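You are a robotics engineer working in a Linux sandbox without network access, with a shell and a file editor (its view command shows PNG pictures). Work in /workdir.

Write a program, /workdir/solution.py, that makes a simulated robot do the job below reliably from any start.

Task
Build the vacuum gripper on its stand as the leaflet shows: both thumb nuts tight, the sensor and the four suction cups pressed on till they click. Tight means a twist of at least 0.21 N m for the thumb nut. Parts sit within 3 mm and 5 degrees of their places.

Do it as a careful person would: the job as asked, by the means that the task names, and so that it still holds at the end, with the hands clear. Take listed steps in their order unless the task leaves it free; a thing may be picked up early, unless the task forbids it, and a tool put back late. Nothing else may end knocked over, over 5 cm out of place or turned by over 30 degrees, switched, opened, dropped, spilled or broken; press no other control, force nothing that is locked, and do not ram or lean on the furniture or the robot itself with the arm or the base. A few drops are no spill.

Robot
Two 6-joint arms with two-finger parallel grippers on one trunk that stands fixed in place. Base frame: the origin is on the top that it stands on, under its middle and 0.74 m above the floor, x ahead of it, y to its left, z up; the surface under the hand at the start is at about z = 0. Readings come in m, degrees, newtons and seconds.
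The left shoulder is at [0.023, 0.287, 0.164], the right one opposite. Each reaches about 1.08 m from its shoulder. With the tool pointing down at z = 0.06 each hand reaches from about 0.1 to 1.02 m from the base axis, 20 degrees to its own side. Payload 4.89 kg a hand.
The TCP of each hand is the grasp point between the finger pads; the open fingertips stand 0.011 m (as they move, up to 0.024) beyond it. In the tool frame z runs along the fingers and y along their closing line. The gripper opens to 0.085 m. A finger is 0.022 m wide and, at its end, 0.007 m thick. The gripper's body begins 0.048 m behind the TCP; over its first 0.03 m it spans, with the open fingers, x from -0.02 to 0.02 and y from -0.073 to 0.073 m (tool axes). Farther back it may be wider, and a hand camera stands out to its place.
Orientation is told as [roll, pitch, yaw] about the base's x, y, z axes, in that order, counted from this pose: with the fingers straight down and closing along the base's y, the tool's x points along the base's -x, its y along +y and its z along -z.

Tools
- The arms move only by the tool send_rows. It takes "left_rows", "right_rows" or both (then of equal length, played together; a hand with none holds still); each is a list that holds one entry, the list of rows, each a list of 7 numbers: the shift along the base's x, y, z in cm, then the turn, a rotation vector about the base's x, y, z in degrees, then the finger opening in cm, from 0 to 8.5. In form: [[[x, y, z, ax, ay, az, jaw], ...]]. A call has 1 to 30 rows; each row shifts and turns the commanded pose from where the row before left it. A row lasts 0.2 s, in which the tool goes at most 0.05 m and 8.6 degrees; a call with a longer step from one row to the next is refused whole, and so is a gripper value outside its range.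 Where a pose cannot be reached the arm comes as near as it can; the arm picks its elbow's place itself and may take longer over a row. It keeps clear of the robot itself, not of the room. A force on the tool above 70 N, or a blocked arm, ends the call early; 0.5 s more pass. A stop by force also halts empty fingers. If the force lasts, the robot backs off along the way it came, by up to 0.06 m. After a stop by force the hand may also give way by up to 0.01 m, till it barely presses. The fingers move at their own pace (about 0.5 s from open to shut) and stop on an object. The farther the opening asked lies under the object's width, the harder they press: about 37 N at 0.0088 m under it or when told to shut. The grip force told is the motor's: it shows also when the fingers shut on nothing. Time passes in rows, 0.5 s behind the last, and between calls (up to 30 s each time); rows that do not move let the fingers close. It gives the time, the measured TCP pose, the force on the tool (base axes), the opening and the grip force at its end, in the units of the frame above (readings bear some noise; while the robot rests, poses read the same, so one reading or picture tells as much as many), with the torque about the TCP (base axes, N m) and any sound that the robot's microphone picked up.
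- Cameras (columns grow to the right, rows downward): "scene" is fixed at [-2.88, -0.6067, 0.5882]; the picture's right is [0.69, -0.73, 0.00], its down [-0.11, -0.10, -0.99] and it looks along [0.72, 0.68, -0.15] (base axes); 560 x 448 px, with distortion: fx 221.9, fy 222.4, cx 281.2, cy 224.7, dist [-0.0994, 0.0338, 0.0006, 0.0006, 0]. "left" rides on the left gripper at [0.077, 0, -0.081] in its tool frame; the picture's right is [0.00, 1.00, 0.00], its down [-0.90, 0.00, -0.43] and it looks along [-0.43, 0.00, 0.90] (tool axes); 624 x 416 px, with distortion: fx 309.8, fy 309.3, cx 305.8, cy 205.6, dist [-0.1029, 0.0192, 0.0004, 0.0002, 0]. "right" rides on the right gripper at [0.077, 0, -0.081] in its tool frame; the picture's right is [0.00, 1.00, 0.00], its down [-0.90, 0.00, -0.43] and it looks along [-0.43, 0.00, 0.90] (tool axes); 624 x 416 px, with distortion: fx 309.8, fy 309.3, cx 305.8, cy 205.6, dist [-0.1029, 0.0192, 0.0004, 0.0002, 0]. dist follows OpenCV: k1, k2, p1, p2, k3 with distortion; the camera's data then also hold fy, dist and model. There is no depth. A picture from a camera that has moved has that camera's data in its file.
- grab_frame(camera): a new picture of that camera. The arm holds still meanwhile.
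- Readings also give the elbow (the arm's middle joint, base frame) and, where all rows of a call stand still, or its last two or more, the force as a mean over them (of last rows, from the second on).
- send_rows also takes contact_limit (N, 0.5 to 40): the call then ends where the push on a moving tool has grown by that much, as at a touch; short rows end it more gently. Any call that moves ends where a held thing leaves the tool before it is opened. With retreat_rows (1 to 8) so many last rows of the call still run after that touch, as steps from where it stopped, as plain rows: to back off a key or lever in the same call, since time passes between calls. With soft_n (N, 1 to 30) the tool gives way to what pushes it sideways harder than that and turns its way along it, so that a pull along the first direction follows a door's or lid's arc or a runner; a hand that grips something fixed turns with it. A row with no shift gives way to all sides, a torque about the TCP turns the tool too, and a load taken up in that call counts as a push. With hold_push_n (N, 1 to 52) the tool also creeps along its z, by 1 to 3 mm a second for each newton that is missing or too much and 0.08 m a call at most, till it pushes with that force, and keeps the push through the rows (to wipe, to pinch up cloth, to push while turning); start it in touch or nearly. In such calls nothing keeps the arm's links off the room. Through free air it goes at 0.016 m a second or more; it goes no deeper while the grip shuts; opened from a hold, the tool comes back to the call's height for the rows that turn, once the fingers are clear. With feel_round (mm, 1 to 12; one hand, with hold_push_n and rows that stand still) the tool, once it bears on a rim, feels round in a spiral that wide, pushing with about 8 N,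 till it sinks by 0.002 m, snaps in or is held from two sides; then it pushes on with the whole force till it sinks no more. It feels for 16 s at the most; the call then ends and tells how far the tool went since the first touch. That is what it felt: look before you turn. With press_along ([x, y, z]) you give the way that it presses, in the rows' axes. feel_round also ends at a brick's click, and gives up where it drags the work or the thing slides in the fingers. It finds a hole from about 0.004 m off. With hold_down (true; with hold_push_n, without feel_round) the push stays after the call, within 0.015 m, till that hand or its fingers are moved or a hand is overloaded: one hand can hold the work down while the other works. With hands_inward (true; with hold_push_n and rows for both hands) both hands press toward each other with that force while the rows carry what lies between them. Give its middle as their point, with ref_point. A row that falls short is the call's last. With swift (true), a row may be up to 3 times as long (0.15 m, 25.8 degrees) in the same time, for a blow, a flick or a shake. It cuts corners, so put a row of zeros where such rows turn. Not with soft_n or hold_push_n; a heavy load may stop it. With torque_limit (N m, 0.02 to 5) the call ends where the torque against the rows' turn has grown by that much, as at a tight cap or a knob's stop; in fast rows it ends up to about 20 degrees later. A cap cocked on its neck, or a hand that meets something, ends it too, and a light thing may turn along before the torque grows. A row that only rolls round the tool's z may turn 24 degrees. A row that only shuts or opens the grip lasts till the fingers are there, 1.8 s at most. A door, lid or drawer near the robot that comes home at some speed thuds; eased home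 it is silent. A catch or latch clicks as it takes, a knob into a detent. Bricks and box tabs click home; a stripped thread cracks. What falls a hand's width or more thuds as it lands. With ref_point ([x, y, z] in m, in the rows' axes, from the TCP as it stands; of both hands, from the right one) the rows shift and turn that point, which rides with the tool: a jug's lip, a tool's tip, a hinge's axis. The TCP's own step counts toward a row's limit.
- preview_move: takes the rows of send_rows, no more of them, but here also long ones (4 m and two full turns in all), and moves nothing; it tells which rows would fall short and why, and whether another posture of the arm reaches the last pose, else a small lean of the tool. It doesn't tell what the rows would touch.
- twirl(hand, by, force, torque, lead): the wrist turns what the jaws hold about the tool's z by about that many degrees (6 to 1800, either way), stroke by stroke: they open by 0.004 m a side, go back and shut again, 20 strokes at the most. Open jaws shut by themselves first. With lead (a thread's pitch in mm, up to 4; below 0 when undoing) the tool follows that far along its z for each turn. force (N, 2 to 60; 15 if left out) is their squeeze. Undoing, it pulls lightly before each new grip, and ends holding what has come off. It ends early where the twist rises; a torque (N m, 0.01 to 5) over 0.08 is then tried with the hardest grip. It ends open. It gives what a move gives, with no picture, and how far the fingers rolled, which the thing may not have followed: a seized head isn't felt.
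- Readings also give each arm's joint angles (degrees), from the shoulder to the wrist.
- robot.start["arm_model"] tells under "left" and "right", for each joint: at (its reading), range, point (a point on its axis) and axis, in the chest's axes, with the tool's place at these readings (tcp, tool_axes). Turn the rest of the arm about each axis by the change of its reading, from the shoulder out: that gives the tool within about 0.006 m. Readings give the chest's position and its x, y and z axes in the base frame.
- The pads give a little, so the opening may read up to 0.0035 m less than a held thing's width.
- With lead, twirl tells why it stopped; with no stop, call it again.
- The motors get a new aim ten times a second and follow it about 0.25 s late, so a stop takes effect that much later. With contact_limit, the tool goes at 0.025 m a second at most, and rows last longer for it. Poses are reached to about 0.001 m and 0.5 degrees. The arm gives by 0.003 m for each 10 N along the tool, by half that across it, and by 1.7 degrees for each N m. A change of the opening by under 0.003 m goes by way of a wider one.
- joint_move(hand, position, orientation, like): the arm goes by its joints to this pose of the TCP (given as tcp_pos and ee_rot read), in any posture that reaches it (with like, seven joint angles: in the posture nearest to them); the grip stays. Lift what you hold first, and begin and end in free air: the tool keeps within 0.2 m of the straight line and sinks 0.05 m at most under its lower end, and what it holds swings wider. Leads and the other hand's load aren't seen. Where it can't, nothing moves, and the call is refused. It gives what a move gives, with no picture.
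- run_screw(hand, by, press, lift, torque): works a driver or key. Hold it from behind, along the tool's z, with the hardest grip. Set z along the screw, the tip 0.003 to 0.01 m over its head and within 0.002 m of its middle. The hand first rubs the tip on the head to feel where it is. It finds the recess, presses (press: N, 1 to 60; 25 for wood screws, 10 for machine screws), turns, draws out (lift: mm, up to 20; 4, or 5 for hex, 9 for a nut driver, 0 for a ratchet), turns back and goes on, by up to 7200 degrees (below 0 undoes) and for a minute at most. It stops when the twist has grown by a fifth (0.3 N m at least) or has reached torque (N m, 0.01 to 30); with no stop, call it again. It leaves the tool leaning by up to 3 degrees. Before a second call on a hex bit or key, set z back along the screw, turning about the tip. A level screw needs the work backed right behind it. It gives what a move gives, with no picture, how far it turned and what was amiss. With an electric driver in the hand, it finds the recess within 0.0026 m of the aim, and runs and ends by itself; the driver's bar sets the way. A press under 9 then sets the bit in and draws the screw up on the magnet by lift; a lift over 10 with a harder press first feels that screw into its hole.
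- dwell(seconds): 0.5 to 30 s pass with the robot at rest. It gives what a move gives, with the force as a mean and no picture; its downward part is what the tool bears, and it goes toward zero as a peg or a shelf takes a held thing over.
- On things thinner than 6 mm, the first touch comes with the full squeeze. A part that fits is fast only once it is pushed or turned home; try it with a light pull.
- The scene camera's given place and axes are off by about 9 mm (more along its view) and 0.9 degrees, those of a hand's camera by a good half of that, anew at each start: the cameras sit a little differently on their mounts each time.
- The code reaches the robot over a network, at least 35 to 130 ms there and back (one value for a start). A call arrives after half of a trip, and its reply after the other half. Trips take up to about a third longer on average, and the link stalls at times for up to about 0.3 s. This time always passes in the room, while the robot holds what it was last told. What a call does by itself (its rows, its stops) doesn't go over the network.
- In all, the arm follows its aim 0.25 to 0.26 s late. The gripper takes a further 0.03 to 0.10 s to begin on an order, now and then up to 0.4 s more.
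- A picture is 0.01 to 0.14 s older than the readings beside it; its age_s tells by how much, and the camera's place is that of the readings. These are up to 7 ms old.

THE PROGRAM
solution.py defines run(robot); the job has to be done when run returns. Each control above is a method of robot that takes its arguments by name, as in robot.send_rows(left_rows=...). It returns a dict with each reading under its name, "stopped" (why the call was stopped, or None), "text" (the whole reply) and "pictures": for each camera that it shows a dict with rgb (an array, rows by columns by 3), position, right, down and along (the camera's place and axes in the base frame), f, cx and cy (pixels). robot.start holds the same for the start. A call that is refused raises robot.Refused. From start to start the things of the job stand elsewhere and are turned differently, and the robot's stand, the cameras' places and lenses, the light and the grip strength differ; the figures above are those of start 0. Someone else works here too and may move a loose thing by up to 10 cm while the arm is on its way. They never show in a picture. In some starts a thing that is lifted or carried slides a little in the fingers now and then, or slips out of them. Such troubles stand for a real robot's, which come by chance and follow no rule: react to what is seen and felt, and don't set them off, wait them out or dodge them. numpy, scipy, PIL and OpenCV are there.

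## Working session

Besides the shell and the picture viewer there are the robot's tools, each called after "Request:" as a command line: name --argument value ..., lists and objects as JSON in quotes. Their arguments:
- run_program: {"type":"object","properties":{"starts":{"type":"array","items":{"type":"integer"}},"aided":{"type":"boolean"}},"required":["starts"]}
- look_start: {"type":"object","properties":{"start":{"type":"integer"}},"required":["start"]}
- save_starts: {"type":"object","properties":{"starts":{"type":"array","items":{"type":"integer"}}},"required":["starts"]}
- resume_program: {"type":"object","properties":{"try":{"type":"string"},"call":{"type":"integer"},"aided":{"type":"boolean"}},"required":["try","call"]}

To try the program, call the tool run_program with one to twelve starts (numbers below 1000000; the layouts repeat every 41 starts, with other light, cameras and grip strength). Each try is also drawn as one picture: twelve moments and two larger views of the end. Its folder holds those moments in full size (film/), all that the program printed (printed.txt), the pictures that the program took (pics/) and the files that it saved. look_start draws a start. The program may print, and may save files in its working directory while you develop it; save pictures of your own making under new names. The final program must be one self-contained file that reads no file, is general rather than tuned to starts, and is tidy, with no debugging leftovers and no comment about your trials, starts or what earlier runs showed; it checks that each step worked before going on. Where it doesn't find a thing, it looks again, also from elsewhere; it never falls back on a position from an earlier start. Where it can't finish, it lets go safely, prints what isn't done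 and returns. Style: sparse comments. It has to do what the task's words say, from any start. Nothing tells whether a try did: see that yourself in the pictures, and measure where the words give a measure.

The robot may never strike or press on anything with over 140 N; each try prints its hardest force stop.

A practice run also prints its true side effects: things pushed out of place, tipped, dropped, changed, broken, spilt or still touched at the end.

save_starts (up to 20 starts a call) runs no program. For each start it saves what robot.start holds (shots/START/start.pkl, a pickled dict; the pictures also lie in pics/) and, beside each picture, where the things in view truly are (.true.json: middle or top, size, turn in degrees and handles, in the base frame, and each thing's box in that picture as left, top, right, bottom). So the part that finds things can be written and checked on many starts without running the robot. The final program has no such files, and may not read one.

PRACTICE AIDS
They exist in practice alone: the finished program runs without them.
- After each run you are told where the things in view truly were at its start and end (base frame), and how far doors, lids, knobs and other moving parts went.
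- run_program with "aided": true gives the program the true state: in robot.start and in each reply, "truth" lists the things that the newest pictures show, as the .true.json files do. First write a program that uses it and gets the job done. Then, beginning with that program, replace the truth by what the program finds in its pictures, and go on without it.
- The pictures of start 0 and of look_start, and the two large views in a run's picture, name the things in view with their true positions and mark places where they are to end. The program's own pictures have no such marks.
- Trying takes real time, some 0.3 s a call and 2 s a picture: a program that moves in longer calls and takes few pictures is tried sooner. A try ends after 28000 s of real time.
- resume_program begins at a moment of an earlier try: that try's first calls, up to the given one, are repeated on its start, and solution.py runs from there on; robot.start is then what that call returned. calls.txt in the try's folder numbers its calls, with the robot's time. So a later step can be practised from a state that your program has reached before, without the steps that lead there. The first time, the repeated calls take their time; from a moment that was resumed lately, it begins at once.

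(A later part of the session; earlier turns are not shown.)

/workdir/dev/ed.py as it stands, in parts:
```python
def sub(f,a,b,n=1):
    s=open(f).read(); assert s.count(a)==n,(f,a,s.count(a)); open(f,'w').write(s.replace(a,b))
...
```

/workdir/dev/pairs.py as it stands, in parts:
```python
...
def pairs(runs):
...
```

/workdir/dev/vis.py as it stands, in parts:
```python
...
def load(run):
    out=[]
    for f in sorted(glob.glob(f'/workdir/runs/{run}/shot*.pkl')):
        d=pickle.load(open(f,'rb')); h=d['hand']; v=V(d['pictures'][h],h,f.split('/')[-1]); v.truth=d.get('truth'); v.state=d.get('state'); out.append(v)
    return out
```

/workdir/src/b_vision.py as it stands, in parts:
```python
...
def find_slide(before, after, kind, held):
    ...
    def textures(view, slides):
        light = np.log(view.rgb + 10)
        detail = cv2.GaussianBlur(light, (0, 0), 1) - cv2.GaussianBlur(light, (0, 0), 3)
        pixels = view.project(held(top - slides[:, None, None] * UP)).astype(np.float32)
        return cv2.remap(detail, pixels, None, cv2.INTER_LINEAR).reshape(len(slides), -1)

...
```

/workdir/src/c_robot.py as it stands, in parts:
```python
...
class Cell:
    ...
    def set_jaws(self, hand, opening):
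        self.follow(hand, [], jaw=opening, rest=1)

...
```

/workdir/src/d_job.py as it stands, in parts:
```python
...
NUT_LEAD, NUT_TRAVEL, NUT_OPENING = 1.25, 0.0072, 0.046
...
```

```bash
cd /workdir && cat src/d_job.py | head -420
```

```text
# ---------------------------------------------------------------- finding things

LOOKOUT_HEIGHT = 0.42
LOOKOUTS = [("left", 0.42, 0.42), ("left", 0.28, 0.14), ("left", 0.46, 0.1),
            ("right", 0.46, -0.16), ("right", 0.26, -0.16), ("right", 0.42, -0.5)]
MORE_LOOKOUTS = [("right", 0.25, -0.68), ("right", 0.17, -0.12), ("right", 0.5, -0.35), ("right", 0.3, 0.05),
                 ("left", 0.17, 0.12), ("left", 0.3, -0.15), ("left", 0.25, 0.68), ("left", 0.5, 0.25)]
REAR_LOOKOUTS = [("right", 0.2, -0.68, 0.85), ("right", 0.25, -0.14, 0.85),
                 ("left", 0.25, 0.14, 0.85), ("left", 0.2, 0.68, 0.85)]
# Each shot is a turn from the easiest yaw, a lean, a distance and a place across the picture.
CALIBRATION_SHOTS = [(-85, 10, 0.24, 0), (0, 20, 0.27, 0.5), (0, 0, 0.2, 0), (0, 20, 0.27, -0.5),
                     (85, 10, 0.24, 0), (45, 25, 0.34, 0), (0, 42, 0.27, 0), (-45, 38, 0.3, 0.3),
                     (45, 42, 0.26, -0.3), (0, 35, 0.34, 0.4), (-20, 50, 0.3, -0.4)]
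FRAME_SHOTS = [(-50, 15, 0.26, 0), (50, 15, 0.26, 0)]
SEARCH_SHOTS = [(-70, -12, 0.25, 0), (0, 19, 0.25, 0), (0, 45, 0.28, 0), (70, -12, 0.25, 0)]


class Surveyor(Cell):
    """Keeps the list of the things on the table."""

    def __init__(self, robot):
        super().__init__(robot)
        self.bare = np.zeros(GRID.shape[:2], bool)
        self.bench = self.stand = self.frame = None
        self.cameras = {hand: self.tool(hand).inverse() @ camera_of(robot.start["pictures"][hand]) for hand in HANDS}

    def loose(self, kind=None):
        return [t for t in self.things if t.loose and kind in (None, t.kind)]

    def on_table(self, point, margin=0.0):
        x, y = (point[:2] - self.bench.p[:2]) @ self.bench.R[:2, :2]
        return min(TABLE_BEFORE + x, TABLE_BEHIND - x, TABLE_BESIDE - abs(y)) > margin

    def nearest_hands(self, point):
        return sorted(HANDS, key=lambda hand: apart(self.tool(hand).p, point))

    def sightings(self, view):
        """The small things in a picture, without look-alikes on the leaflet, the stand or the frame."""
        cover = self.furniture + [b for t in self.things if t.kind == "frame" or not t.loose or t.pose.p[2] > 0.001
                                  for b in blocks_of(t.kind, t.pose)]
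        return [seen for seen in find_small(view) if in_sight(seen.pose.p + 0.012 * UP, view.camera().p, cover)]

    def evidence(self, view, kind, without=None):
        others = [t for t in self.things if t is not without]
        return view.evidence(kind, self.clutter(without),
                             [b for b in self.furniture if b[-1] > 0.02]
                             + [b for t in others if t.kind == kind for b in blocks_of(kind, t.pose)])

    def note(self, view):
        """Brings the list of loose things up to date."""
        self.bare |= view.from_above(["table"], 0.0)[0] > 0.5
        height = view.camera().p[2]
        for thing in self.loose():
            spot = circle(*middle_of(thing.kind, thing.pose), 0.008, 12)[0]
            if height < 0.35 and thing.pose.upright and view.sample(["table"], spot)[0].mean() > 0.9:
                self.things.remove(thing)
        for seen in self.sightings(view):
            known = [t for t in self.loose(seen.kind) if apart(middle_of(t.kind, t.pose), seen.pose.p) < 0.035]
            if not known and seen.kind in SHAPES and self.on_table(seen.pose.p):
                self.things.append(Thing(seen.kind, seen.pose, seen.score - height))
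            elif known and seen.score - height > known[0].score:
                known[0].pose, known[0].score = seen.pose, seen.score - height

    def look_by(self, hand, poses, margin):
        """A picture from the first of the poses that the hand can take, if any."""
        for pose in poses:
            for stance in self.stances([hand], [(pose, None)], self.blocks(), margin=margin):
                if self.go(stance, jaw=OPEN):
                    self.follow(hand, [], rest=1)
                    return [self.look(hand)]
        return []

    def look_from(self, hand, x, y, lean=0.4):
        place = np.array([x, y, LOOKOUT_HEIGHT])
        place[0] -= max(0.2 - block_distance(place, self.walls), 0)
        yaws = np.radians([0, 30, -30, 60, -60, 90, -90])
        return self.look_by(hand, [Pose(place, tool_rotation(yaw, lean)) for yaw in yaws], 0.03)

    def look_round(self, spots):
        return [view for spot in spots for view in self.look_from(*spot)]

    def views_of(self, hand, point, shots, screens=(TABLE,)):
        """Up to six pictures of a point that the screens do not hide."""
        arm, camera, views = self.arms[hand], self.cameras[hand], []
        easy = np.arctan2(*(point - arm.base)[1::-1]) - 0.3 * arm.mirror[1]
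        for yaw, lean, distance, across in shots:
            turns = [tool_rotation(easy + np.radians(yaw) + extra, np.radians(lean))
                     for extra in (0, 0.4, -0.4, 0.8, -0.8)]
            poses = [Pose(point - R @ camera(distance * np.array([across, -0.12, 1])), R) for R in turns]
            if len(views) < 6:
                views += self.look_by(hand, [pose for pose in poses if in_sight(point, pose(camera.p), screens)], 0.015)
        return views

    def survey(self):
        for hand in HANDS:
            self.shift(hand, max(LOOKOUT_HEIGHT - self.tool(hand).p[2], 0), jaw=OPEN)
        views = self.look_round(LOOKOUTS)
        if find_stand(views).score < 0.7:
            views += self.look_round(MORE_LOOKOUTS)
        stand = find_stand(views)
        if stand.score < 0.7:
            raise Trouble("the stand is not in sight")
        self.bench = find_bench(views, stand.pose)
        self.walls = [wall(self.bench, TABLE_BEHIND)]
        for spots in (REAR_LOOKOUTS, MORE_LOOKOUTS):
            if find_leaflet(views, self.bench).score < 0.68 or spots is REAR_LOOKOUTS and self.bench.yaw:
                views += self.look_round(spots)
        if find_leaflet(views, self.bench).score < 0.5:
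            raise Trouble("the leaflet is not in sight")
        self.furniture = find_furniture(views, self.bench)
        self.stand = Thing("stand", stand.pose, loose=False)
        self.things = [self.stand]
        nearest = min(views, key=lambda view: apart(view.camera().p, stand.pose.p))
        self.stand.pose = locate(nearest, "stand", stand.pose, 0.018, np.radians(np.arange(0, 180, 5)))[0]
        for hand in HANDS[::-1]:
            self.calibrate_camera(hand)
        self.furniture = find_furniture(views, self.bench)
        for view in views:
            self.furniture += [b for s in self.sightings(view) if s.kind == "rest" for b in blocks_of("rest", s.pose)]
        frame = find_frame(views)
        if frame.score > 0.5:
            self.things.append(Thing("frame", frame.pose))
        for view in views:
            self.note(view)
        for kind, shape in SHAPES.items():
            for _ in range(shape.count - len(self.loose(kind))):
                self.search(kind)

    def calibrate_camera(self, hand):
        views = self.views_of(hand, self.stand.pose.p + DISC_TOP * UP, CALIBRATION_SHOTS)
        self.mounts[hand][:] = 0
        fits = [(view, *locate(view, "stand", self.stand.pose, 0.022, np.radians([-4, 0, 4]))) for view in views]
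        fits = [fit for fit in fits if fit[2] > 0.3]
        if len(fits) < 3:
            raise Trouble("too few clear views of the stand")
        pose, support = calibrate([fit[0] for fit in fits], [fit[1] for fit in fits], "stand")
        LOG("calibrated", hand, len(fits), pose.p, np.degrees(pose.yaw), support, self.mounts[hand])
        if support < 0.6:
            raise Trouble("the views of the stand disagree")
        if self.stand.score:
            pose = pose.stepped(pose.step_to(self.stand.pose) / 2)
        self.stand.pose, self.stand.score = pose, support

    def levels_near(self, point):
        """The heights at which a part may have come to lie."""
        tops = {"stand": (PLATE_TOP, DISC_TOP), "frame": np.linspace(BAR_TOP, CUP_SEAT + 0.001, 3)}
        return [0.0] + [t.pose.p[2] + top for t in self.things for top in tops.get(t.kind, ())
                        if block_distance(np.r_[point[:2], t.pose.p[2] + top], blocks_of(t.kind, t.pose)) < 0.05]

    def examine(self, kind, point, former=None):
        """Looks at a place from several sides; gives the views, and the part's pose if it lies there."""
        views, screens = [], self.clutter(former)
        while not in_sight(point, point + 0.2 * UP, screens):
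            point = point + 0.005 * UP
        for hand in self.nearest_hands(point):
            if len(views) < 3:
                views += self.views_of(hand, point, SEARCH_SHOTS, screens)
        if former in self.things:
            self.things.remove(former)
        if not views:
            return views, None
        evidence = [self.evidence(view, kind) for view in views]
        pose = find_fallen(views, evidence, kind, point, self.levels_near(point))
        found = self.on_table(middle_of(kind, pose)) and stands_out(views, evidence, kind, pose)
        LOG("examine", kind, point, len(views), middle_of(kind, pose), round(np.degrees(pose.tilt)), round(np.degrees(np.arctan2(*pose.R[1::-1, 2]))), round(np.degrees(pose.yaw)), round(silhouette_score(views, evidence, kind, pose), 2), found)
        if kind == "nut":
            near = middle_of(kind, pose) if found else point
            lying, support = find_flat_nut(views, near, self.levels_near(near), screens)
            LOG("   flat", middle_of(kind, lying), round(np.degrees(lying.tilt)), round(support, 2))
            if support > 0.58:
                return views, lying
        return views, pose if found else None

    def search(self, kind, former=None):
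        """Looks for a part that is not on the list: where it last was, all over the table, then on the stand."""
        places = [middle_of(kind, former.pose)] if former else []
        queue, spots = list(places), LOOKOUTS[::-1] + MORE_LOOKOUTS + REAR_LOOKOUTS
        on_stand = [self.stand.pose([x, 0, DISC_TOP]) for x in (0, -0.09, 0.09)]
        while queue or on_stand:
            if spots and not queue:
                views = self.look_from(*spots.pop(0))
            else:
                views, pose = self.examine(kind, (queue or on_stand).pop(0), former)
                if pose:
                    self.things.append(Thing(kind, pose, 2.0))
                if pose or sum(t.kind == kind for t in self.things) >= SHAPES[kind].count:
                    return
            for view in views:
                for point in find_patches(view, self.evidence(view, kind), kind, self.on_table):
                    if len(places) < 12 and all(apart(point, place) > 0.035 for place in places):
                        places.append(point)
                        queue.append(point)


# ---------------------------------------------------------------- picking up and putting down

YAWS = np.radians(np.arange(-180, 180, 15))
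LEANS = np.radians([0, 20, -20, 33, -29, 45, -37, -45, 54, 62])
LIFTS = (0.0, 0.03, 0.06, HOVER)


class Handler(Surveyor):
    """Moves loose parts."""

    def __init__(self, robot):
        super().__init__(robot)
        self.first_sight = None  # the held part's picture and pose when it was gripped
        self.used_spots = []

    def grasps(self, thing, hands, blocks, leans=(0.0,), ending=0, rough=False):
        """Stances for gripping a part so that it can be set down upright (ending 0), on its side (1) or anyhow (2).

        Rough grasps may be off the part's middle, askew or very near the robot's own links."""
        kind, pose = thing.kind, thing.pose
        yaws = YAWS[::12] if kind == "frame" else YAWS[::6] if way_up(pose) == 1 and not rough else YAWS
        offsets = SHAPES[kind].radius * np.array([-0.4, 0, 0.4] if rough else [0])
        tools = [grasp_of(kind, pose, *choice) for choice in product(yaws, leans, offsets)]
        options = [(tool, Thing(kind, tool.inverse() @ pose)) for tool in tools]
        options = [(tool, load) for tool, load in options
                   if any(way_up(rest) <= ending for rest in rests(kind, load.pose))]
        return self.stances(hands, options, blocks, LIFTS, slack=SLACK * rough)

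    def useful_grasps(self, thing, hands, blocks):
        """Grasps that bring a part a step nearer to its place."""
        if way_up(thing.pose):
            return self.grasps(thing, HANDS, blocks, LEANS, way_up(thing.pose) - 1)
        return self.grasps(thing, hands, blocks)

    def any_grasps(self, thing):
        blocks = self.blocks(thing)
        if way_up(thing.pose):
            stances = self.useful_grasps(thing, HANDS, blocks) or self.grasps(thing, HANDS, blocks, LEANS, 2)
        else:
            stances = self.grasps(thing, HANDS, blocks, LEANS[:6]) or self.grasps(thing, HANDS, blocks, LEANS[6:])
        return stances or self.grasps(thing, HANDS, blocks, LEANS, 2, rough=True)

    def placings(self, hands, load, seat, *without, slack=0.0):
        """The stances in which a hand with this load sets it on a seat."""
        middle = Pose(middle_of(load.kind, seat))
        tool = middle.inverse() @ seat @ load.pose.inverse()
        yaws = YAWS[::12] if load.kind == "frame" else YAWS
        options = [(middle @ flat(0, 0, yaw) @ tool, load) for yaw in yaws]
        return self.stances(hands, options, self.blocks(*without), LIFTS, slack=slack)

    def measure(self, hand, thing, spread):
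        """Looks at a loose part from above; gives how far it lies from where it was thought to be."""
        view = self.look(hand)
        kind, before = thing.kind, thing.pose
        self.note(view)
        if thing.pose.upright:
            turns = np.radians([-6, -3, 0, 3, 6]) if kind == "frame" and spread > 0.01 else (0.0,)
            pose, support = locate(view, kind, thing.pose, spread, turns)
            good = support > max(0.5, locate(view, kind, overturned(kind, pose), 0.006)[1] if kind == "nut" else 0)
        else:
            pose, support = before, silhouette_score([view], [self.evidence(view, kind, thing)], kind, before)
            good = support > -0.4
        LOG("measure", kind, before.p, pose.p, round(support, 2), good)
        if not good or thing not in self.things:
            self.lost = thing
            raise Trouble(f"the {kind} does not lie as it did")
        thing.pose, thing.score = pose, 2.0
        return apart(before.p, pose.p)

    def hover(self, thing, plan):
        """Brings a hand over a part by the best stance that plan gives; gives that hand and its future load."""
        for _ in range(6):
            stances = plan(thing)
            if not stances:
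                raise Trouble(f"the {thing.kind} cannot be reached")
            _, hand, pose, load, park = stances[0]
            if not self.go(stances[0], HOVER, OPEN if thing.kind == "frame" else opening_for(load.kind, load.pose)):
                continue
            self.misses.append((hand, pose))
            self.measure(hand, thing, 0.014)
            option = thing.pose @ load.pose.inverse(), load
            stances = self.stances([hand], [option], self.blocks(thing), LIFTS, slack=SLACK)
            if stances and stances[0].park is park and self.gets_down(stances[0]):
                return hand, load
        raise Trouble(f"no room for the fingers round the {thing.kind}")

    def grip(self, thing, plan):
        hand, load = self.hover(thing, plan)
        kind, grip, opening = thing.kind, load.pose.inverse(), opening_for(load.kind, load.pose)
        self.reach(hand, (thing.pose @ grip).backed(0.055), jaw=opening, rest=2)
        if self.measure(hand, thing, 0.005) > 0.004:
            raise Trouble(f"the {kind} has moved")
        goal = thing.pose @ grip
        self.lost = thing  # until it is safe in the hand
        self.reach(hand, goal.backed(0.04))
        self.reach(hand, goal, 0.005, rest=1, contact_limit=6)
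        self.set_jaws(hand, 0)
        LOG("picked", kind, hand, self.width(hand), span(kind, load.pose), 180 - round(np.degrees(goal.tilt)))
        least, most = (-0.004, 0.004) if thing.pose.upright else (-0.013, 0.01)
        if not least < self.width(hand) - span(kind, load.pose) < most:
            self.set_jaws(hand, opening)
            raise Trouble(f"the fingers did not close on the {kind}")
        held = self.tool(hand).inverse() @ thing.pose
        held.p[1] = load.pose.p[1]
        self.things.remove(thing)
        self.lost, self.loads[hand] = None, Thing(kind, held)
        self.bare |= block_distance(np.dstack([GRID, 0 * self.bare]), blocks_of(kind, thing.pose)) < 0.02
        self.misses.clear()
        self.first_sight = self.look_at_load(hand), held
        return hand

    def pick(self, thing, plan):
        hand = self.grip(thing, plan)
        start = self.tool(hand)
        if thing.pose.p[2] > DISC_TOP:
            self.reach(hand, start.backed(0.015), 0.002, contact_limit=20)
        self.reach(hand, start.backed(HOVER), 0.02)
        return hand

    def look_at_load(self, hand):
        """A view in the tool's axes."""
        view = self.look(hand, at_load=True)
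        view.given = self.cameras[hand]
        return view

    def check_grip(self, hand):
        """Allows for a part that has slid down in the fingers."""
        load, (view, held) = self.loads[hand], self.first_sight
        slide, agreement = find_slide(view, self.look_at_load(hand), load.kind, held)
        LOG("grip", load.kind, round(1e3 * slide, 1), round(agreement, 2))
        if not agreement > 0.28 or load.kind == "nut" and slide > 0.009:
            raise Trouble(f"the {load.kind} has shifted in the fingers")
        load.pose = held @ Pose(-slide * UP)

    def let_go(self, hand, pose, loose):
        load, self.loads[hand] = self.loads[hand], None
        thing = Thing(load.kind, pose, loose=loose)
        self.things.append(thing)
        self.set_jaws(hand, opening_for(load.kind, load.pose))
        self.withdraw(hand)
        return thing

    def withdraw(self, hand):
        start = self.tool(hand)
        self.follow(hand, [start.backed(d) for d in (0.005, 0.012, 0.022, 0.035, 0.05, 0.07, 0.095, HOVER)])

    def shadow(self, height=0.0):
        """The part of the table that the mounted frame covers."""
        return blocks_of("frame", self.stand.pose.raised(height))

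    def free_spots(self, kind, near):
        """Poses on the bare table with room for the fingers, the nearest first."""
        large = kind == "frame"
        balls = balls_of(kind)
        places = GRID[::8, ::8].reshape(-1, 2)
        places = [place for place in places if place[0] > 0.17 and self.on_table(place, 0.15)]
        yaws = YAWS[:12:2] if large else [0]
        spots = [flat(*place, yaw) for place, yaw in product(places, yaws)
                 if min(apart(place, arm.base) for arm in self.arms.values()) > 0.29]
        points = np.array([spot(balls[:, :3]) for spot in spots])
        room = block_distance(points, self.clutter() + ([] if large else self.shadow())) - balls[:, 3]
        bare = mean_over(self.bare.astype(np.float32), kernel(lambda x, y: np.hypot(x, y) < 0.04, 0.04))
        bare = map_coordinates(bare, np.moveaxis((points[..., :2] - GRID[0, 0]) / CELL, -1, 0), order=0)
        free = (room.min(1) > (0.02 if large else 0.043)) & (bare.min(1) > 0.95)
        return sorted(compress(spots, free), key=lambda spot: (
            apart(spot.p, near) + 0.1 * sum(apart(spot.p, used) < 0.05 for used in self.used_spots)))[:150 * len(yaws)]

    def resting_stances(self, hand, takers):
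        """Stances that set the held part on a free spot, as upright as may be and best ready for a taker."""
        load = self.loads[hand]
        kind = load.kind
        blocks = self.blocks() + ([] if kind == "frame" else self.shadow(DISC_TOP))
        ways = [rest for rest in rests(kind, load.pose, -0.002) if kind != "frame" or rest.upright]
        choices = [takers, HANDS] if len(takers) == 1 else [takers]
        for rest, hands, spot in product(ways, choices, self.free_spots(kind, self.tool(hand).p)):
            twists = [0.0] if rest.upright else [-0.25, 0.25]
            for stance in self.placings([hand], load, spot @ rest)[:1 if rest.upright else 6]:
                own = spot.inverse() @ stance.pose @ load.pose
                if not hands or all(self.useful_grasps(Thing(kind, spot @ flat(0, 0, twist) @ own), hands, blocks)
                                    for twist in twists):
                    yield spot.p, stance
                    break

    def put_down(self, hand, takers=HANDS):
        load = self.loads[hand]
        for spot, stance in self.resting_stances(hand, takers):
            self.used_spots.append(spot)
            if self.go(stance, HOVER):
                self.note(self.look(hand))
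                if any(apart(other.p, spot) < CELL for other in self.free_spots(load.kind, spot)):
                    break
        else:
            raise Trouble(f"no free spot for the {load.kind}")
        self.reach(hand, stance.pose.raised(0.04))
        self.shift(hand, -0.046, 0.002, contact_limit=4)
        LOG("put", load.kind, round(np.degrees((stance.pose @ load.pose).tilt)), 180 - round(np.degrees(stance.pose.tilt)), spot, round(1e3 * (self.tool(hand).p[2] - stance.pose.p[2]), 1), self.state["stopped"])
        thing = self.let_go(hand, stance.pose @ load.pose, loose=True)
        if not thing.pose.upright:
            self.search(load.kind, thing)

    def pushes(self, thing):
        """Stances from which the shut fingers can push a part toward free ground, each with its stroke."""
        middle, points = middle_of(thing.kind, thing.pose), points_of(thing.kind, thing.pose)
        blocks, balls, tight = self.blocks(thing), gripper_balls(0), dict(margin=0.001, jaw=0, slack=SLACK)
        tools = [Pose((points[:, 2].min() + z) * UP, tool_rotation(yaw, lean)).backed(0.018)
                 for z, yaw, lean in product((0.015, 0.023), YAWS[::2], LEANS)]
        centres = np.array([tool(balls[:, :3]) for tool in tools])
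        ways = [np.linspace(0, length, 5)[:, None] * turn(yaw)[:, 0] for yaw in YAWS for length in (0.06, 0.025)]
        ways.sort(key=lambda way: self.random.normal(0, 0.01) - block_distance(middle + way[-1], blocks[1:]))
        for way in ways:
            room = block_distance(middle + way, blocks[1:])
            if room.min() < min(room[0], SHAPES[thing.kind].radius) - 0.003:
                continue
            ahead = way[-1] / np.linalg.norm(way[-1])
            behind = middle * [1, 1, 0] - ahead * (((middle - points) @ ahead).max() + 0.0145)
            free = np.all([(block_distance(centres + behind + shift, blocks[1:]) - balls[:, 3]).min(1) > 0.001
                           for shift in way], 0)
            options = [(tool.shifted(behind), None) for tool in compress(tools, free)]
            for stance in self.stances(HANDS, options, self.blocks(), LIFTS, **tight):
                if self.stances([stance.hand], [(stance.pose.shifted(way[-1]), None)], blocks, **tight):
                    yield stance, way[-1]

    def push_out(self, thing):
        """Pushes a part out of a corner in which it cannot be gripped."""
        for stance, stroke in islice(self.pushes(thing), 12):
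            LOG("push", thing.kind, middle_of(thing.kind, thing.pose), stroke, 180 - round(np.degrees(stance.pose.tilt)))
```

```bash
cd /workdir && sed -n 420,702p src/d_job.py; cat dev/ed.py; cat dev/pairs.py; cat dev/final.py
```

```text
            LOG("push", thing.kind, middle_of(thing.kind, thing.pose), stroke, 180 - round(np.degrees(stance.pose.tilt)))
            self.misses.append((stance.hand, stance.pose))
            if not (self.go(stance, HOVER, 0) and self.gets_down(stance)):
                continue
            self.lost = thing
            self.reach(stance.hand, stance.pose.backed(0.04))
            self.reach(stance.hand, stance.pose, 0.005, contact_limit=6)
            self.line(stance.hand, stance.pose.shifted(stroke), 0.003, contact_limit=6)
            thing.pose = thing.pose.shifted(0.8 * (self.tool(stance.hand).p - stance.pose.p))
            self.reach(stance.hand, stance.pose, 0.01)
            self.withdraw(stance.hand)
            self.lost = None
            return self.search(thing.kind, thing)
        self.lost = thing
        raise Trouble(f"the {thing.kind} cannot be reached")

    def make_room(self):
        """Moves the parts away that lie on the stand or where the frame will cover them."""
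        shadow = self.shadow() + blocks_of("stand", self.stand.pose)
        for _ in range(6):
            middles = {t: middle_of(t.kind, t.pose) for t in self.loose() if t.kind != "frame"}
            inside = [t for t, (x, y, z) in middles.items() if (self.frame is None or z > DISC_TOP)
                      and block_distance(np.array([x, y, 0.01]), shadow) < SHAPES[t.kind].radius + 0.022]
            thing = next((t for t in inside if self.any_grasps(t)), None)
            if thing is None:
                return
            self.put_down(self.pick(thing, self.any_grasps))

    def fetch(self, kind, seat):
        """Gets a part into a hand that can set it on the seat."""
        def plan(thing):
            return self.grasps(thing, takers, self.blocks(thing))

        for _ in range(5):
            if not self.loose(kind):
                self.search(kind)
            self.make_room()
            parts = self.loose(kind)
            if not parts:
                raise Trouble(f"no loose {kind} is in sight")
            load = Thing(kind, grasp_of(kind, flat(0, 0)).inverse())
            placings = self.placings(HANDS, load, seat, *parts) or self.placings(HANDS, load, seat, *parts, slack=SLACK)
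            takers = sorted({stance.hand for stance in placings})
            if not takers:
                raise Trouble(f"the place of the {kind} is out of reach")
            ready = [(stance.cost, part) for part in parts if part.pose.upright for stance in plan(part)]
            if ready:
                return self.pick(min(ready, key=first)[1], plan)
            self.random.shuffle(parts)
            neighbours = [t for t in self.loose() if t.kind != kind
                          and block_distance(points_of(t.kind, t.pose), blocks_of(kind, parts[0].pose)).min() < 0.04]
            part = next((part for part in parts + neighbours if self.any_grasps(part)), None)
            if part is None:
                self.push_out(parts[0])
                continue
            hand = self.pick(part, self.any_grasps)
            load = self.loads[hand]
            if load.kind == "frame" and abs(load.pose.inverse().p[0]) < 0.025 and self.placings([hand], load, seat):
                return hand
            self.put_down(hand, takers)
        raise Trouble(f"the {kind} cannot be gripped as it is needed")


# ---------------------------------------------------------------- the job

NUT_TORQUE, LAST_TORQUE = 0.3, 0.4
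NUT_LEAD, NUT_TRAVEL, NUT_OPENING = 1.25, 0.0072, 0.046
PRESS, PULL, TRIES = 18, 13, 10


class Job(Handler):
    def bring(self, kind, seat, entry):
        """Holds a part just over its entry, or where it has fallen in. Gives the hand and its pose when seated."""
        for part in self.loose(kind):
            if kind != "frame" and part.pose.upright and np.linalg.norm((part.pose.p - seat.p) * [3, 3, 1]) < 0.015:
                hand = self.grip(part, lambda part: self.grasps(part, HANDS, self.blocks(part)))
                return hand, self.tool(hand).raised(seat.p[2] - part.pose.p[2])
        hand = self.fetch(kind, seat)
        load = self.loads[hand]
        for _ in PARKS:
            stances = self.placings([hand], load, seat) or self.placings([hand], load, seat, slack=SLACK)
            if stances and self.go(stances[0], 0.09) and self.gets_down(stances[0]):
                break
        else:
            raise Trouble(f"no way to set the {kind} in its place")
        seated = stances[0].pose @ load.pose
        self.reach(hand, stances[0].pose.raised(entry + 0.025), 0.005, rest=1, contact_limit=10)
        self.check_grip(hand)
        goal = seated @ load.pose.inverse()
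        self.reach(hand, goal.raised(entry + 0.004), 0.005, contact_limit=10)
        self.settle(hand, goal.raised(entry + 0.004))
        return hand, goal

    def over(self, hand, goal):
        LOG("  over", (goal.step_to(self.tool(hand)) * [1e3, 1e3, 1e3, 57, 57, 57]).round(1), self.state[hand + "_wrist_force"], self.state["stopped"], self.sounds[-1:])
        return self.tool(hand).p[2] - goal.p[2]

    def lower(self, hand, goal, force):
        """Goes down until the push has grown by the force; gives how high over the goal it ends."""
        self.shift(hand, goal.p[2] - 0.003 - 0.0003 * force - self.tool(hand).p[2], 0.001, contact_limit=force)
        return self.over(hand, goal)

    def feel(self, hand, goal, force):
        """Feels round for the hole and pushes the part into it."""
        self.follow(hand, [], rest=3, hold_push_n=force, feel_round=4, press_along=[0, 0, -1])
        return self.over(hand, goal)

    def mount_frame(self):
        seat = self.stand.pose.raised(DISC_TOP)
        hand, goal = self.bring("frame", seat, STUD_TOP - DISC_TOP)
        for twist in (0, 0.025, -0.025):
            if twist:
                self.shift(hand, goal.p[2] + 0.029 - self.tool(hand).p[2], 0.004)
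                self.settle(hand, goal.stepped(np.array([0, 0, 0.028, 0, 0, twist])))
            if self.lower(hand, goal, 8) < 0.007 or self.feel(hand, goal, 15) < 0.007:
                break
        else:
            raise Trouble("the frame did not go over the studs")
        self.frame = self.let_go(hand, seat, loose=False)

    def twirl(self, hand, goal, roll, sign):
        """Turns a nut on (sign 1) or off (sign -1); gives the reason of the stop and the way along the thread.

        Between the calls the open fingers go back to the wrist angle roll, from which there is room to turn."""
        arm, travel = self.arms[hand], 0.0
        for _ in range(5):
            stopped = self.call("twirl", hand=hand, by=1440 * sign, force=15, lead=NUT_LEAD * sign,
                                **({"torque": NUT_TORQUE} if sign > 0 else {})) or ""
            LOG("twirl", stopped, self.state["fingers rolled"], self.width(hand), self.state[hand + "_joint angles"][-1])
            if "come off" in stopped:
                break
            travel += self.state.get("fingers rolled", 0) / 360 * NUT_LEAD / 1000
            self.set_jaws(hand, NUT_OPENING)
            joints = self.joints(hand)
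            base = self.tool(hand) @ arm.pose(joints).inverse()
            self.follow(hand, [base @ arm.pose(q) for q in self.sweep(hand, joints, np.r_[joints[:5], roll])])
            if "torque" in stopped or travel > 1.2 * NUT_TRAVEL or not -0.003 < self.over(hand, goal) < 0.011:
                break
        self.set_jaws(hand, 0)
        return stopped, travel

    def tighten(self, hand, roll):
        """Runs a nut down from the stud's tip and gives it a firm last turn; tells whether it is down and tight."""
        goal = self.tool(hand).raised(-NUT_TRAVEL)
        stopped, travel = self.twirl(hand, goal, roll, 1)
        creep = 0.0045 if travel > 0.93 * NUT_TRAVEL else 0.002  # the fingers may wander up the nut
        if self.over(hand, goal) > creep:
            return False
        poses = [self.tool(hand) @ flat(0, 0, angle) for angle in np.radians(np.arange(2, 32, 2))]
        stopped += self.follow(hand, poses, torque_limit=LAST_TORQUE) or ""
        LOG("last turn", self.state["stopped"], self.state[hand + "_moment"])
        return "torque" in stopped

    def screw_nut(self, x):
        seat = (self.stand.pose @ flat(x, 0)).raised(DISC_TOP + BAR_TOP)
        hand, goal = self.bring("nut", seat, STUD_TOP - DISC_TOP - BAR_TOP)
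        roll = self.joints(hand)[5]
        self.lower(hand, goal, 4)
        if not (0.004 < self.feel(hand, goal, 10) < 0.012 and self.tighten(hand, roll)):
            self.twirl(hand, goal, roll, -1)
            raise Trouble("the nut did not come tight on the frame")
        self.let_go(hand, seat, loose=False)

    def measure_frame(self):
        views = []
        for hand in self.nearest_hands(self.frame.pose.p):
            views = views or self.views_of(hand, self.frame.pose.p + BAR_TOP * UP, FRAME_SHOTS)
        if not views:
            raise Trouble("no free view of the frame")
        pose, support = refine(views, "frame", self.frame.pose, FLAT, (4, 2, 1.5))
        LOG("frame", self.frame.pose.step_to(pose), support)
        if support < 0.45:
            raise Trouble("the frame does not lie on the stand as it should")
        self.frame.pose, self.frame.score = pose, support

    def clicked(self):
        heard = " ".join(self.sounds)
        return heard.rfind("snap") > heard.rfind("pop")

    def press_on(self, kind, seat, entry):
        hand, goal = self.bring(kind, seat, entry)
        self.sounds.clear()
        if self.lower(hand, goal, 5) > 0.004 and not self.clicked():
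            self.feel(hand, goal, 10)
        if not self.clicked():
            self.lower(hand, goal, PRESS)
        if not self.clicked():
            if not self.shift(hand, 0.012, 0.0006, contact_limit=PULL):
                raise Trouble(f"the {kind} did not click home")
            self.lower(hand, goal, 10)
        self.let_go(hand, seat, loose=False)

    def press_sensor(self):
        if not self.frame.score:
            self.measure_frame()
        self.press_on("sensor", self.frame.pose.raised(BAR_TOP), SOCKET_TOP - BAR_TOP)

    def press_cup(self, number):
        """The barb nearest to an arm's base comes last, since its cup may stand in the shoulder's way."""
        seats = sorted((self.frame.pose @ flat(x, y, z=CUP_SEAT) for x, y in BARBS),
                       key=lambda seat: -min(apart(seat.p, arm.base) for arm in self.arms.values()))
        self.press_on("cup", seats[number], BARB_TOP - CUP_SEAT)

    def check_result(self):
        doubtful = [t for t in self.things if not t.loose and t.kind in SHAPES]
        for hand, yaw in product(self.nearest_hands(self.frame.pose.p), (0, 60, -60)):
            for view in self.views_of(hand, self.frame.pose.p + BARB_TOP * UP, [(yaw, 15, 0.3, 0)]):
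                fits = [(t, *locate(view, t.kind, t.pose, 0.005)) for t in doubtful]
                LOG("final", [(t.kind, round(1e3 * apart(pose.p, t.pose.p), 1), round(support, 2)) for t, pose, support in fits])
                doubtful = [t for t, pose, support in fits if support < 0.5 or apart(pose.p, t.pose.p) > 0.003]
            if not doubtful:
                return
        raise Trouble(f"the {doubtful[0].kind} is not seen in its place")

    def recover(self):
        """Lifts the hands from whatever they were at."""
        for hand in HANDS:
            with suppress(Trouble):
                self.follow(hand, [], rest=2)
            with suppress(Trouble):
                tool, load = self.tool(hand), self.loads[hand]
                lift = max(0.16 - tool.p[2], 0)
                if not load:
                    self.set_jaws(hand, min(max(self.width(hand) + 0.012, self.jaws[hand]), OPEN))
                    self.line(hand, tool.backed(lift), 0.005, contact_limit=25)
                elif self.shift(hand, lift, 0.005, contact_limit=25) and self.loads[hand]:
                    self.lost = self.let_go(hand, tool @ load.pose, loose=True)

    def regroup(self):
        """Empties the hands and finds what has been lost."""
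        for hand in HANDS:
            if self.loads[hand]:
                self.put_down(hand)
        if self.lost:
            self.search(self.lost.kind, self.lost)
            self.lost = None

    def attempt(self, step, *arguments):
        self.dead_ends.clear()
        for tries_left in range(TRIES)[::-1]:
            try:
                self.regroup()
                return step(*arguments)
            except Trouble as trouble:
                LOG("TROUBLE", trouble)
                self.recover()
                if not tries_left:
                    raise
                print(f"Trying again: {trouble}.")

    def steps(self):
        return ([("finding the stand and the parts", self.survey), ("the frame", self.mount_frame)]
                + [(f"thumb nut {i}", self.screw_nut, x) for i, x in enumerate((-STUD_X, STUD_X), 1)]
                + [("the sensor", self.press_sensor)]
                + [(f"suction cup {i + 1}", self.press_cup, i) for i in range(len(BARBS))]
                + [("the last look", self.check_result)])

    def stand_back(self):
        for hand in HANDS:
            with suppress(Trouble):
                if self.loads[hand]:
                    self.put_down(hand, takers=())
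            with suppress(Trouble):
                if self.loads[hand]:
                    self.shift(hand, -self.tool(hand).p[2], 0.004, contact_limit=4)
                    self.let_go(hand, self.tool(hand) @ self.loads[hand].pose, loose=True)
        self.recover()


def run(robot):
    job = Job(robot)
    steps = job.steps()
    try:
        while steps:
            CHECKPOINT(job, steps)
            job.attempt(*steps[0][1:])
            steps.pop(0)
        print("The vacuum gripper is built.")
    except Trouble as trouble:
        print(f"Stopped: {trouble}. Not done: {', '.join(step[0] for step in steps)}.")
    job.stand_back()


def sub(f,a,b,n=1):
    s=open(f).read(); assert s.count(a)==n,(f,a,s.count(a)); open(f,'w').write(s.replace(a,b))
def between(f,a,b,new):
    s=open(f).read(); assert s.count(a)==1,(a,s.count(a)); i=s.index(a); j=s.index(b,i); open(f,'w').write(s[:i]+new+s[j:])
A,B,C,D=('/workdir/src/a_geom.py','/workdir/src/b_vision.py','/workdir/src/c_robot.py','/workdir/src/d_job.py')
exec(open('/workdir/dev/lib.py').read())
CAM=Pose([0.077,0,-0.081],camera_of(dict(position=[0,0,0],right=[0,1,0],down=[-0.9027,0,-0.4305],along=[-0.4305,0,0.9027])).R)
def mkview(p):
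    j=json.load(open(p[:-3]+'json')); j['rgb']=cv2.imread(p)[...,::-1]
    return j
def toolview(j,kind):
    w={'frame':0.034,'nut':0.0295,'sensor':0.0245,'cup':0.045}[kind]; b=gripper_balls(w)
    jj=dict(j,position=CAM.p,right=CAM.R[:,0],down=CAM.R[:,1],along=CAM.R[:,2])
    return View(jj,np.full(6,1e-9),(b[:,:3],b[:,3]))
def pairs(runs):
    for run in runs:
        ps=sorted((p for p in glob.glob(run+'/pics/*.png') if '/000_' not in p),key=lambda p:int(p.split('/')[-1].split('_')[0]))
        T=[camera_of(json.load(open(p[:-3]+'json')))@CAM.inverse() for p in ps]
        for i in range(len(ps)-1):
            a,b=T[i],T[i+1]
            if a.R[2,2]>-0.995 or b.R[2,2]>-0.995: continue
            for kind,za,zb in (('frame',0.0275,0.1225),('nut',0.029,0.124),('sensor',0.040,0.139),('cup',0.035,0.140)):
                if abs(a.p[2]-za)<0.0024 and abs(b.p[2]-zb)<0.004:
                    if kind in('frame','nut'):
                        im=cv2.imread(ps[i])[60:120,285:325].mean((0,1))
                        if (im[2]>1.8*im[0])!=(kind=='frame'): continue
                    yield kind,ps[i],ps[i+1]
if __name__=='__main__':
    P=list(pairs(sorted(glob.glob('/workdir/runs/04[89]*')+glob.glob('/workdir/runs/05[0-3]*'))))
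    pickle.dump(P,open('/workdir/dev/pairs.pkl','wb'))
    res={}
    for kind,a,b in P:
        held=grasp_of(kind,flat(0,0)).inverse()
        s,g=find_slide(toolview(mkview(a),kind),toolview(mkview(b),kind),kind,held)
        res.setdefault(kind,[]).append((round(g,2),round(1e3*s,1),a[14:].replace('/pics','')))
    for k,r in res.items():
        print(k,len(r),np.percentile([x[0] for x in r],[0,5,25,50])); print(' low',[tuple(map(str,x)) for x in sorted(r)[:7]]); print(' slid',[tuple(map(str,x)) for x in r if abs(x[1])>0.6])
import glob,re,ast,collections
parts=[open(f).read().strip('\n') for f in sorted(glob.glob('/workdir/src/*.py'))]
s='\n\n\n'.join(parts)+'\n'
s=''.join(l for l in s.splitlines(True) if not re.match(r'\s*(LOG|CHECKPOINT)\(',l))
open('/workdir/solution.py','w').write(s)
tree=ast.parse(s)
used=collections.Counter([n.id for n in ast.walk(tree) if isinstance(n,ast.Name) and isinstance(n.ctx,ast.Load)]+[n.attr for n in ast.walk(tree) if isinstance(n,ast.Attribute) and isinstance(n.ctx,ast.Load)])
defs=[n.name for n in ast.walk(tree) if isinstance(n,(ast.FunctionDef,ast.ClassDef))]+[(a.asname or a.name) for n in ast.walk(tree) if isinstance(n,(ast.Import,ast.ImportFrom)) for a in n.names]+[n.id for n in ast.walk(tree) if isinstance(n,ast.Name) and isinstance(n.ctx,ast.Store)]+[n.attr for n in ast.walk(tree) if isinstance(n,ast.Attribute) and isinstance(n.ctx,ast.Store)]
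print('unused',sorted({d for d in defs if not used[d] and not d.startswith('_')}))
for f in ast.walk(tree):
    if isinstance(f,ast.FunctionDef):
        ld={n.id for n in ast.walk(f) if isinstance(n,ast.Name) and isinstance(n.ctx,ast.Load)}
        st={n.id for n in ast.walk(f) if isinstance(n,ast.Name) and isinstance(n.ctx,ast.Store)}|{a.arg for a in f.args.args}
        if st-ld-{'_'}: print('local unused',f.name,st-ld-{'_'})
print('long',[(i+1,len(l)) for i,l in enumerate(s.splitlines()) if len(l)>120], 'lines',s.count('\n'))
```

```bash
cd /workdir && python3 - <<'E'
exec(open('dev/ed.py').read())
sub(B,'''        detail = cv2.GaussianBlur(light, (0, 0), 1) - cv2.GaussianBlur(light, (0, 0), 3)
''','''        if kind != "nut":
            light -= light.mean(-1, keepdims=True)  # unlike brightness, colour hardly changes with glare and shade
        detail = cv2.GaussianBlur(light, (0, 0), 1) - cv2.GaussianBlur(light, (0, 0), 3)
''')
sub(D,'''            if "come off" in stopped:
                break
''','''            if "come off" in stopped:
                break
''')
sub(D,'''        self.set_jaws(hand, 0)
        return stopped, travel
''','''        if "come off" not in stopped:
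            self.set_jaws(hand, NUT_TOUCH)  # fingers that shut in one go strike a fixed nut hard
        self.set_jaws(hand, 0)
        return stopped, travel
''')
sub(D,'''NUT_LEAD, NUT_TRAVEL, NUT_OPENING = 1.25, 0.0072, 0.046
PRESS, PULL, TRIES = 18, 13, 10''','''NUT_LEAD, NUT_TRAVEL = 1.25, 0.0072
NUT_OPENING, NUT_TOUCH = 0.046, 0.029
PRESS, PULL, TRIES = 18, 13, 14''')
E
python3 dev/final.py && cat dev/lib.py | head -20 && timeout 500 python3 dev/pairs.py
```

```text
unused ['run']
long [] lines 1822
import pickle,glob,json,time
exec(open('/workdir/src/a_geom.py').read()+open('/workdir/src/b_vision.py').read())
np.set_printoptions(precision=4,suppress=True,linewidth=200)
S0=pickle.load(open('/workdir/shots/0/start.pkl','rb'))
ARMS={h:Arm(h,S0) for h in HANDS}
def jq(st,h): return np.radians(np.delete(st[h+'_joint angles'],2))
def rballs(st):
    b=[ARMS[h].balls(jq(st,h),gripper_balls(max(st[h+'_gripper_width'],0))) for h in HANDS]
    return np.vstack([x[0][0] for x in b]+[MAST[:,:3]]),np.concatenate([x[1] for x in b]+[MAST[:,3]])
def loadv(run,mounts=None):
    mounts=mounts or {h:np.zeros(6) for h in HANDS}; out=[]
    for f in sorted(glob.glob(f'/workdir/runs/{run}/shot*.pkl')):
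        d=pickle.load(open(f,'rb')); h=d['hand']; v=View(d['pictures'][h],mounts[h],rballs(d['state'])); v.hand=h; v.truth=d.get('truth'); v.state=d['state']; out.append(v)
    return out
def paint(v):
    im=v.rgb.astype(np.uint8).copy(); c=v.colours
    o=np.zeros_like(im)
    for n,col in(('table',(60,90,120)),('grey',(150,150,150)),('paper',(255,255,255)),('green',(0,255,0)),('orange',(255,160,0)),('red',(255,0,0)),('blue',(0,0,255))): o[c[n]>0.5]=col
    o[c['clear']<0.5]=im[c['clear']<0.5]//2+np.array([60,0,60],np.uint8)
    return o[...,::-1].copy()
frame 44 [0.02  0.146 0.77  0.82 ]
 low [('0.02', '5.0', '052_start101/116_left.png'), ('0.04', '-7.0', '049_start70/132_right.png'), ('0.05', '18.5', '049_start77/117_left.png'), ('0.69', '0.5', '052_start101/087_left.png'), ('0.72', '0.0', '051_start89/128_left.png'), ('0.72', '0.0', '052_start95/091_left.png'), ('0.73', '0.5', '050_start60/087_left.png')]
 slid [('0.73', '4.5', '049_start68/084_left.png'), ('0.04', '-7.0', '049_start70/132_right.png'), ('0.05', '18.5', '049_start77/117_left.png'), ('0.8', '5.5', '051_start88/125_right.png'), ('0.02', '5.0', '052_start101/116_left.png')]
nut 84 [0.41  0.49  0.65  0.705]
 low [('0.41', '-0.5', '049_start73/177_left.png'), ('0.45', '0.0', '053_start59/164_right.png'), ('0.47', '-0.5', '052_start94/204_left.png'), ('0.47', '0.0', '052_start103/214_left.png'), ('0.49', '0.0', '051_start87/153_right.png'), ('0.49', '0.5', '052_start99/184_right.png'), ('0.52', '0.0', '049_start77/161_left.png')]
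 slid [('0.73', '3.5', '049_start69/333_left.png'), ('0.74', '2.0', '050_start56/258_right.png'), ('0.7', '3.0', '052_start93/138_right.png')]
sensor 40 [0.57   0.6285 0.7475 0.82  ]
 low [('0.57', '0.0', '052_start95/212_right.png'), ('0.6', '0.0', '051_start83/436_right.png'), ('0.63', '0.0', '051_start82/278_right.png'), ('0.67', '3.0', '053_start59/251_right.png'), ('0.69', '0.5', '052_start94/313_right.png'), ('0.69', '0.5', '052_start94/339_right.png'), ('0.7', '0.0', '052_start97/228_left.png')]
 slid [('0.75', '1.0', '049_start69/380_right.png'), ('0.8', '1.5', '051_start81/348_right.png'), ('0.67', '3.0', '053_start59/251_right.png')]
cup 143 [0.22  0.491 0.695 0.79 ]
 low [('0.22', '0.0', '051_start91/494_left.png'), ('0.4', '0.0', '049_start69/420_right.png'), ('0.4', '0.0', '049_start69/470_right.png'), ('0.4', '0.0', '052_start95/262_right.png'), ('0.42', '0.0', '051_start84/245_left.png'), ('0.42', '0.0', '053_start59/314_right.png'), ('0.47', '0.0', '052_start97/326_left.png')]
 slid [('0.78', '-5.0', '049_start69/400_right.png'), ('0.6', '-11.0', '051_start82/303_right.png'), ('0.8', '-2.5', '051_start88/293_right.png'), ('0.6', '-1.5', '052_start99/307_left.png')]
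```

```bash
cd /workdir && python3 - <<'E'
import cv2,numpy as np,pickle
P=pickle.load(open('dev/pairs.pkl','rb'))
rows=[]
for key in ('052_start101/pics/116','049_start70/pics/132','051_start91/pics/494'):
    for k,a,b in P:
        if key in a: rows.append(np.hstack([cv2.imread(a),cv2.imread(b)]))
cv2.imwrite('pics/m.png',cv2.resize(np.vstack(rows),None,fx=0.8,fy=0.8))
E
```

```text
(no output)
```

View /workdir/pics/m.png

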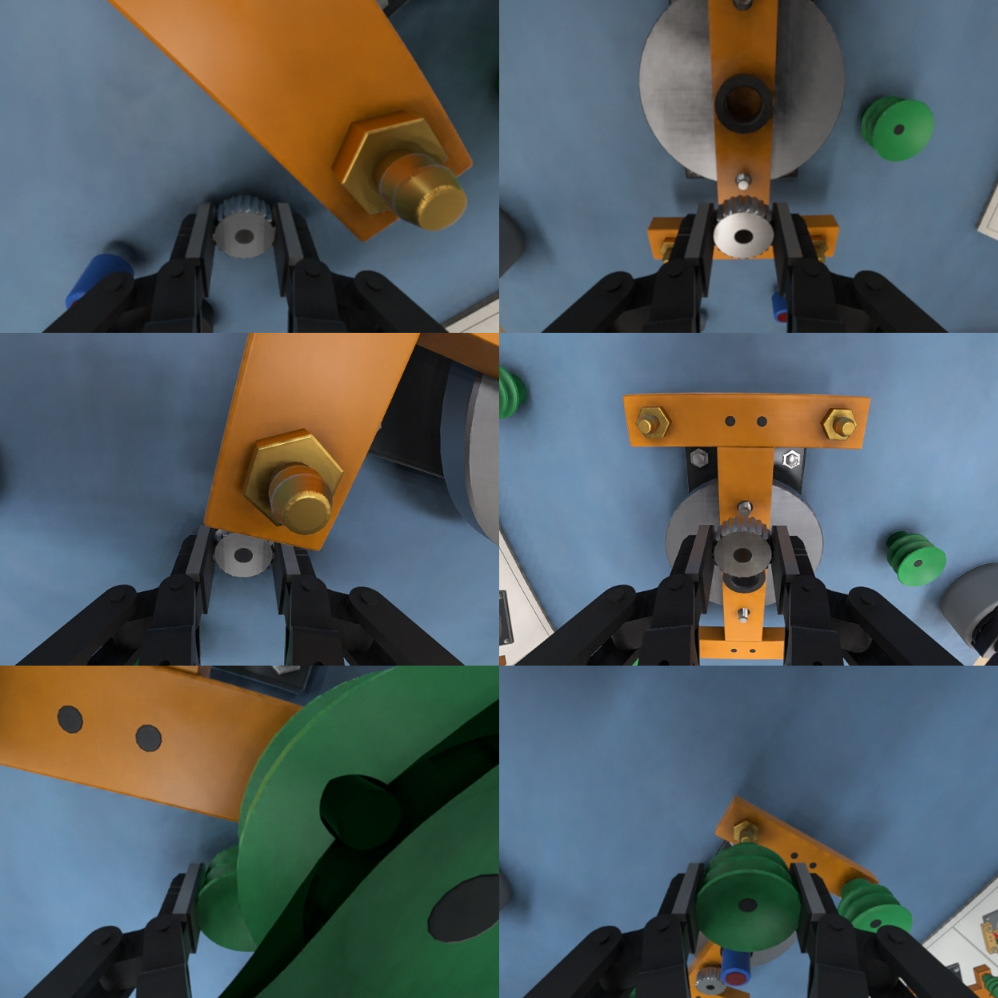

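```bash
cd /workdir && cp solution.py bak/sol_final3.py && rm -rf bak/src_060 && cp -r src bak/src_060 && diff bak/sol_final2.py solution.py
```

```text
635a636,637
>         if kind != "nut":
>             light -= light.mean(-1, keepdims=True)  # unlike brightness, colour hardly changes with glare and shade
1610,1611c1612,1614
< NUT_LEAD, NUT_TRAVEL, NUT_OPENING = 1.25, 0.0072, 0.046
< PRESS, PULL, TRIES = 18, 13, 10
---
> NUT_LEAD, NUT_TRAVEL = 1.25, 0.0072
> NUT_OPENING, NUT_TOUCH = 0.046, 0.029
> PRESS, PULL, TRIES = 18, 13, 14
1679a1683,1684
>         if "come off" not in stopped:
>             self.set_jaws(hand, NUT_TOUCH)  # fingers that shut in one go strike a fixed nut hard
```

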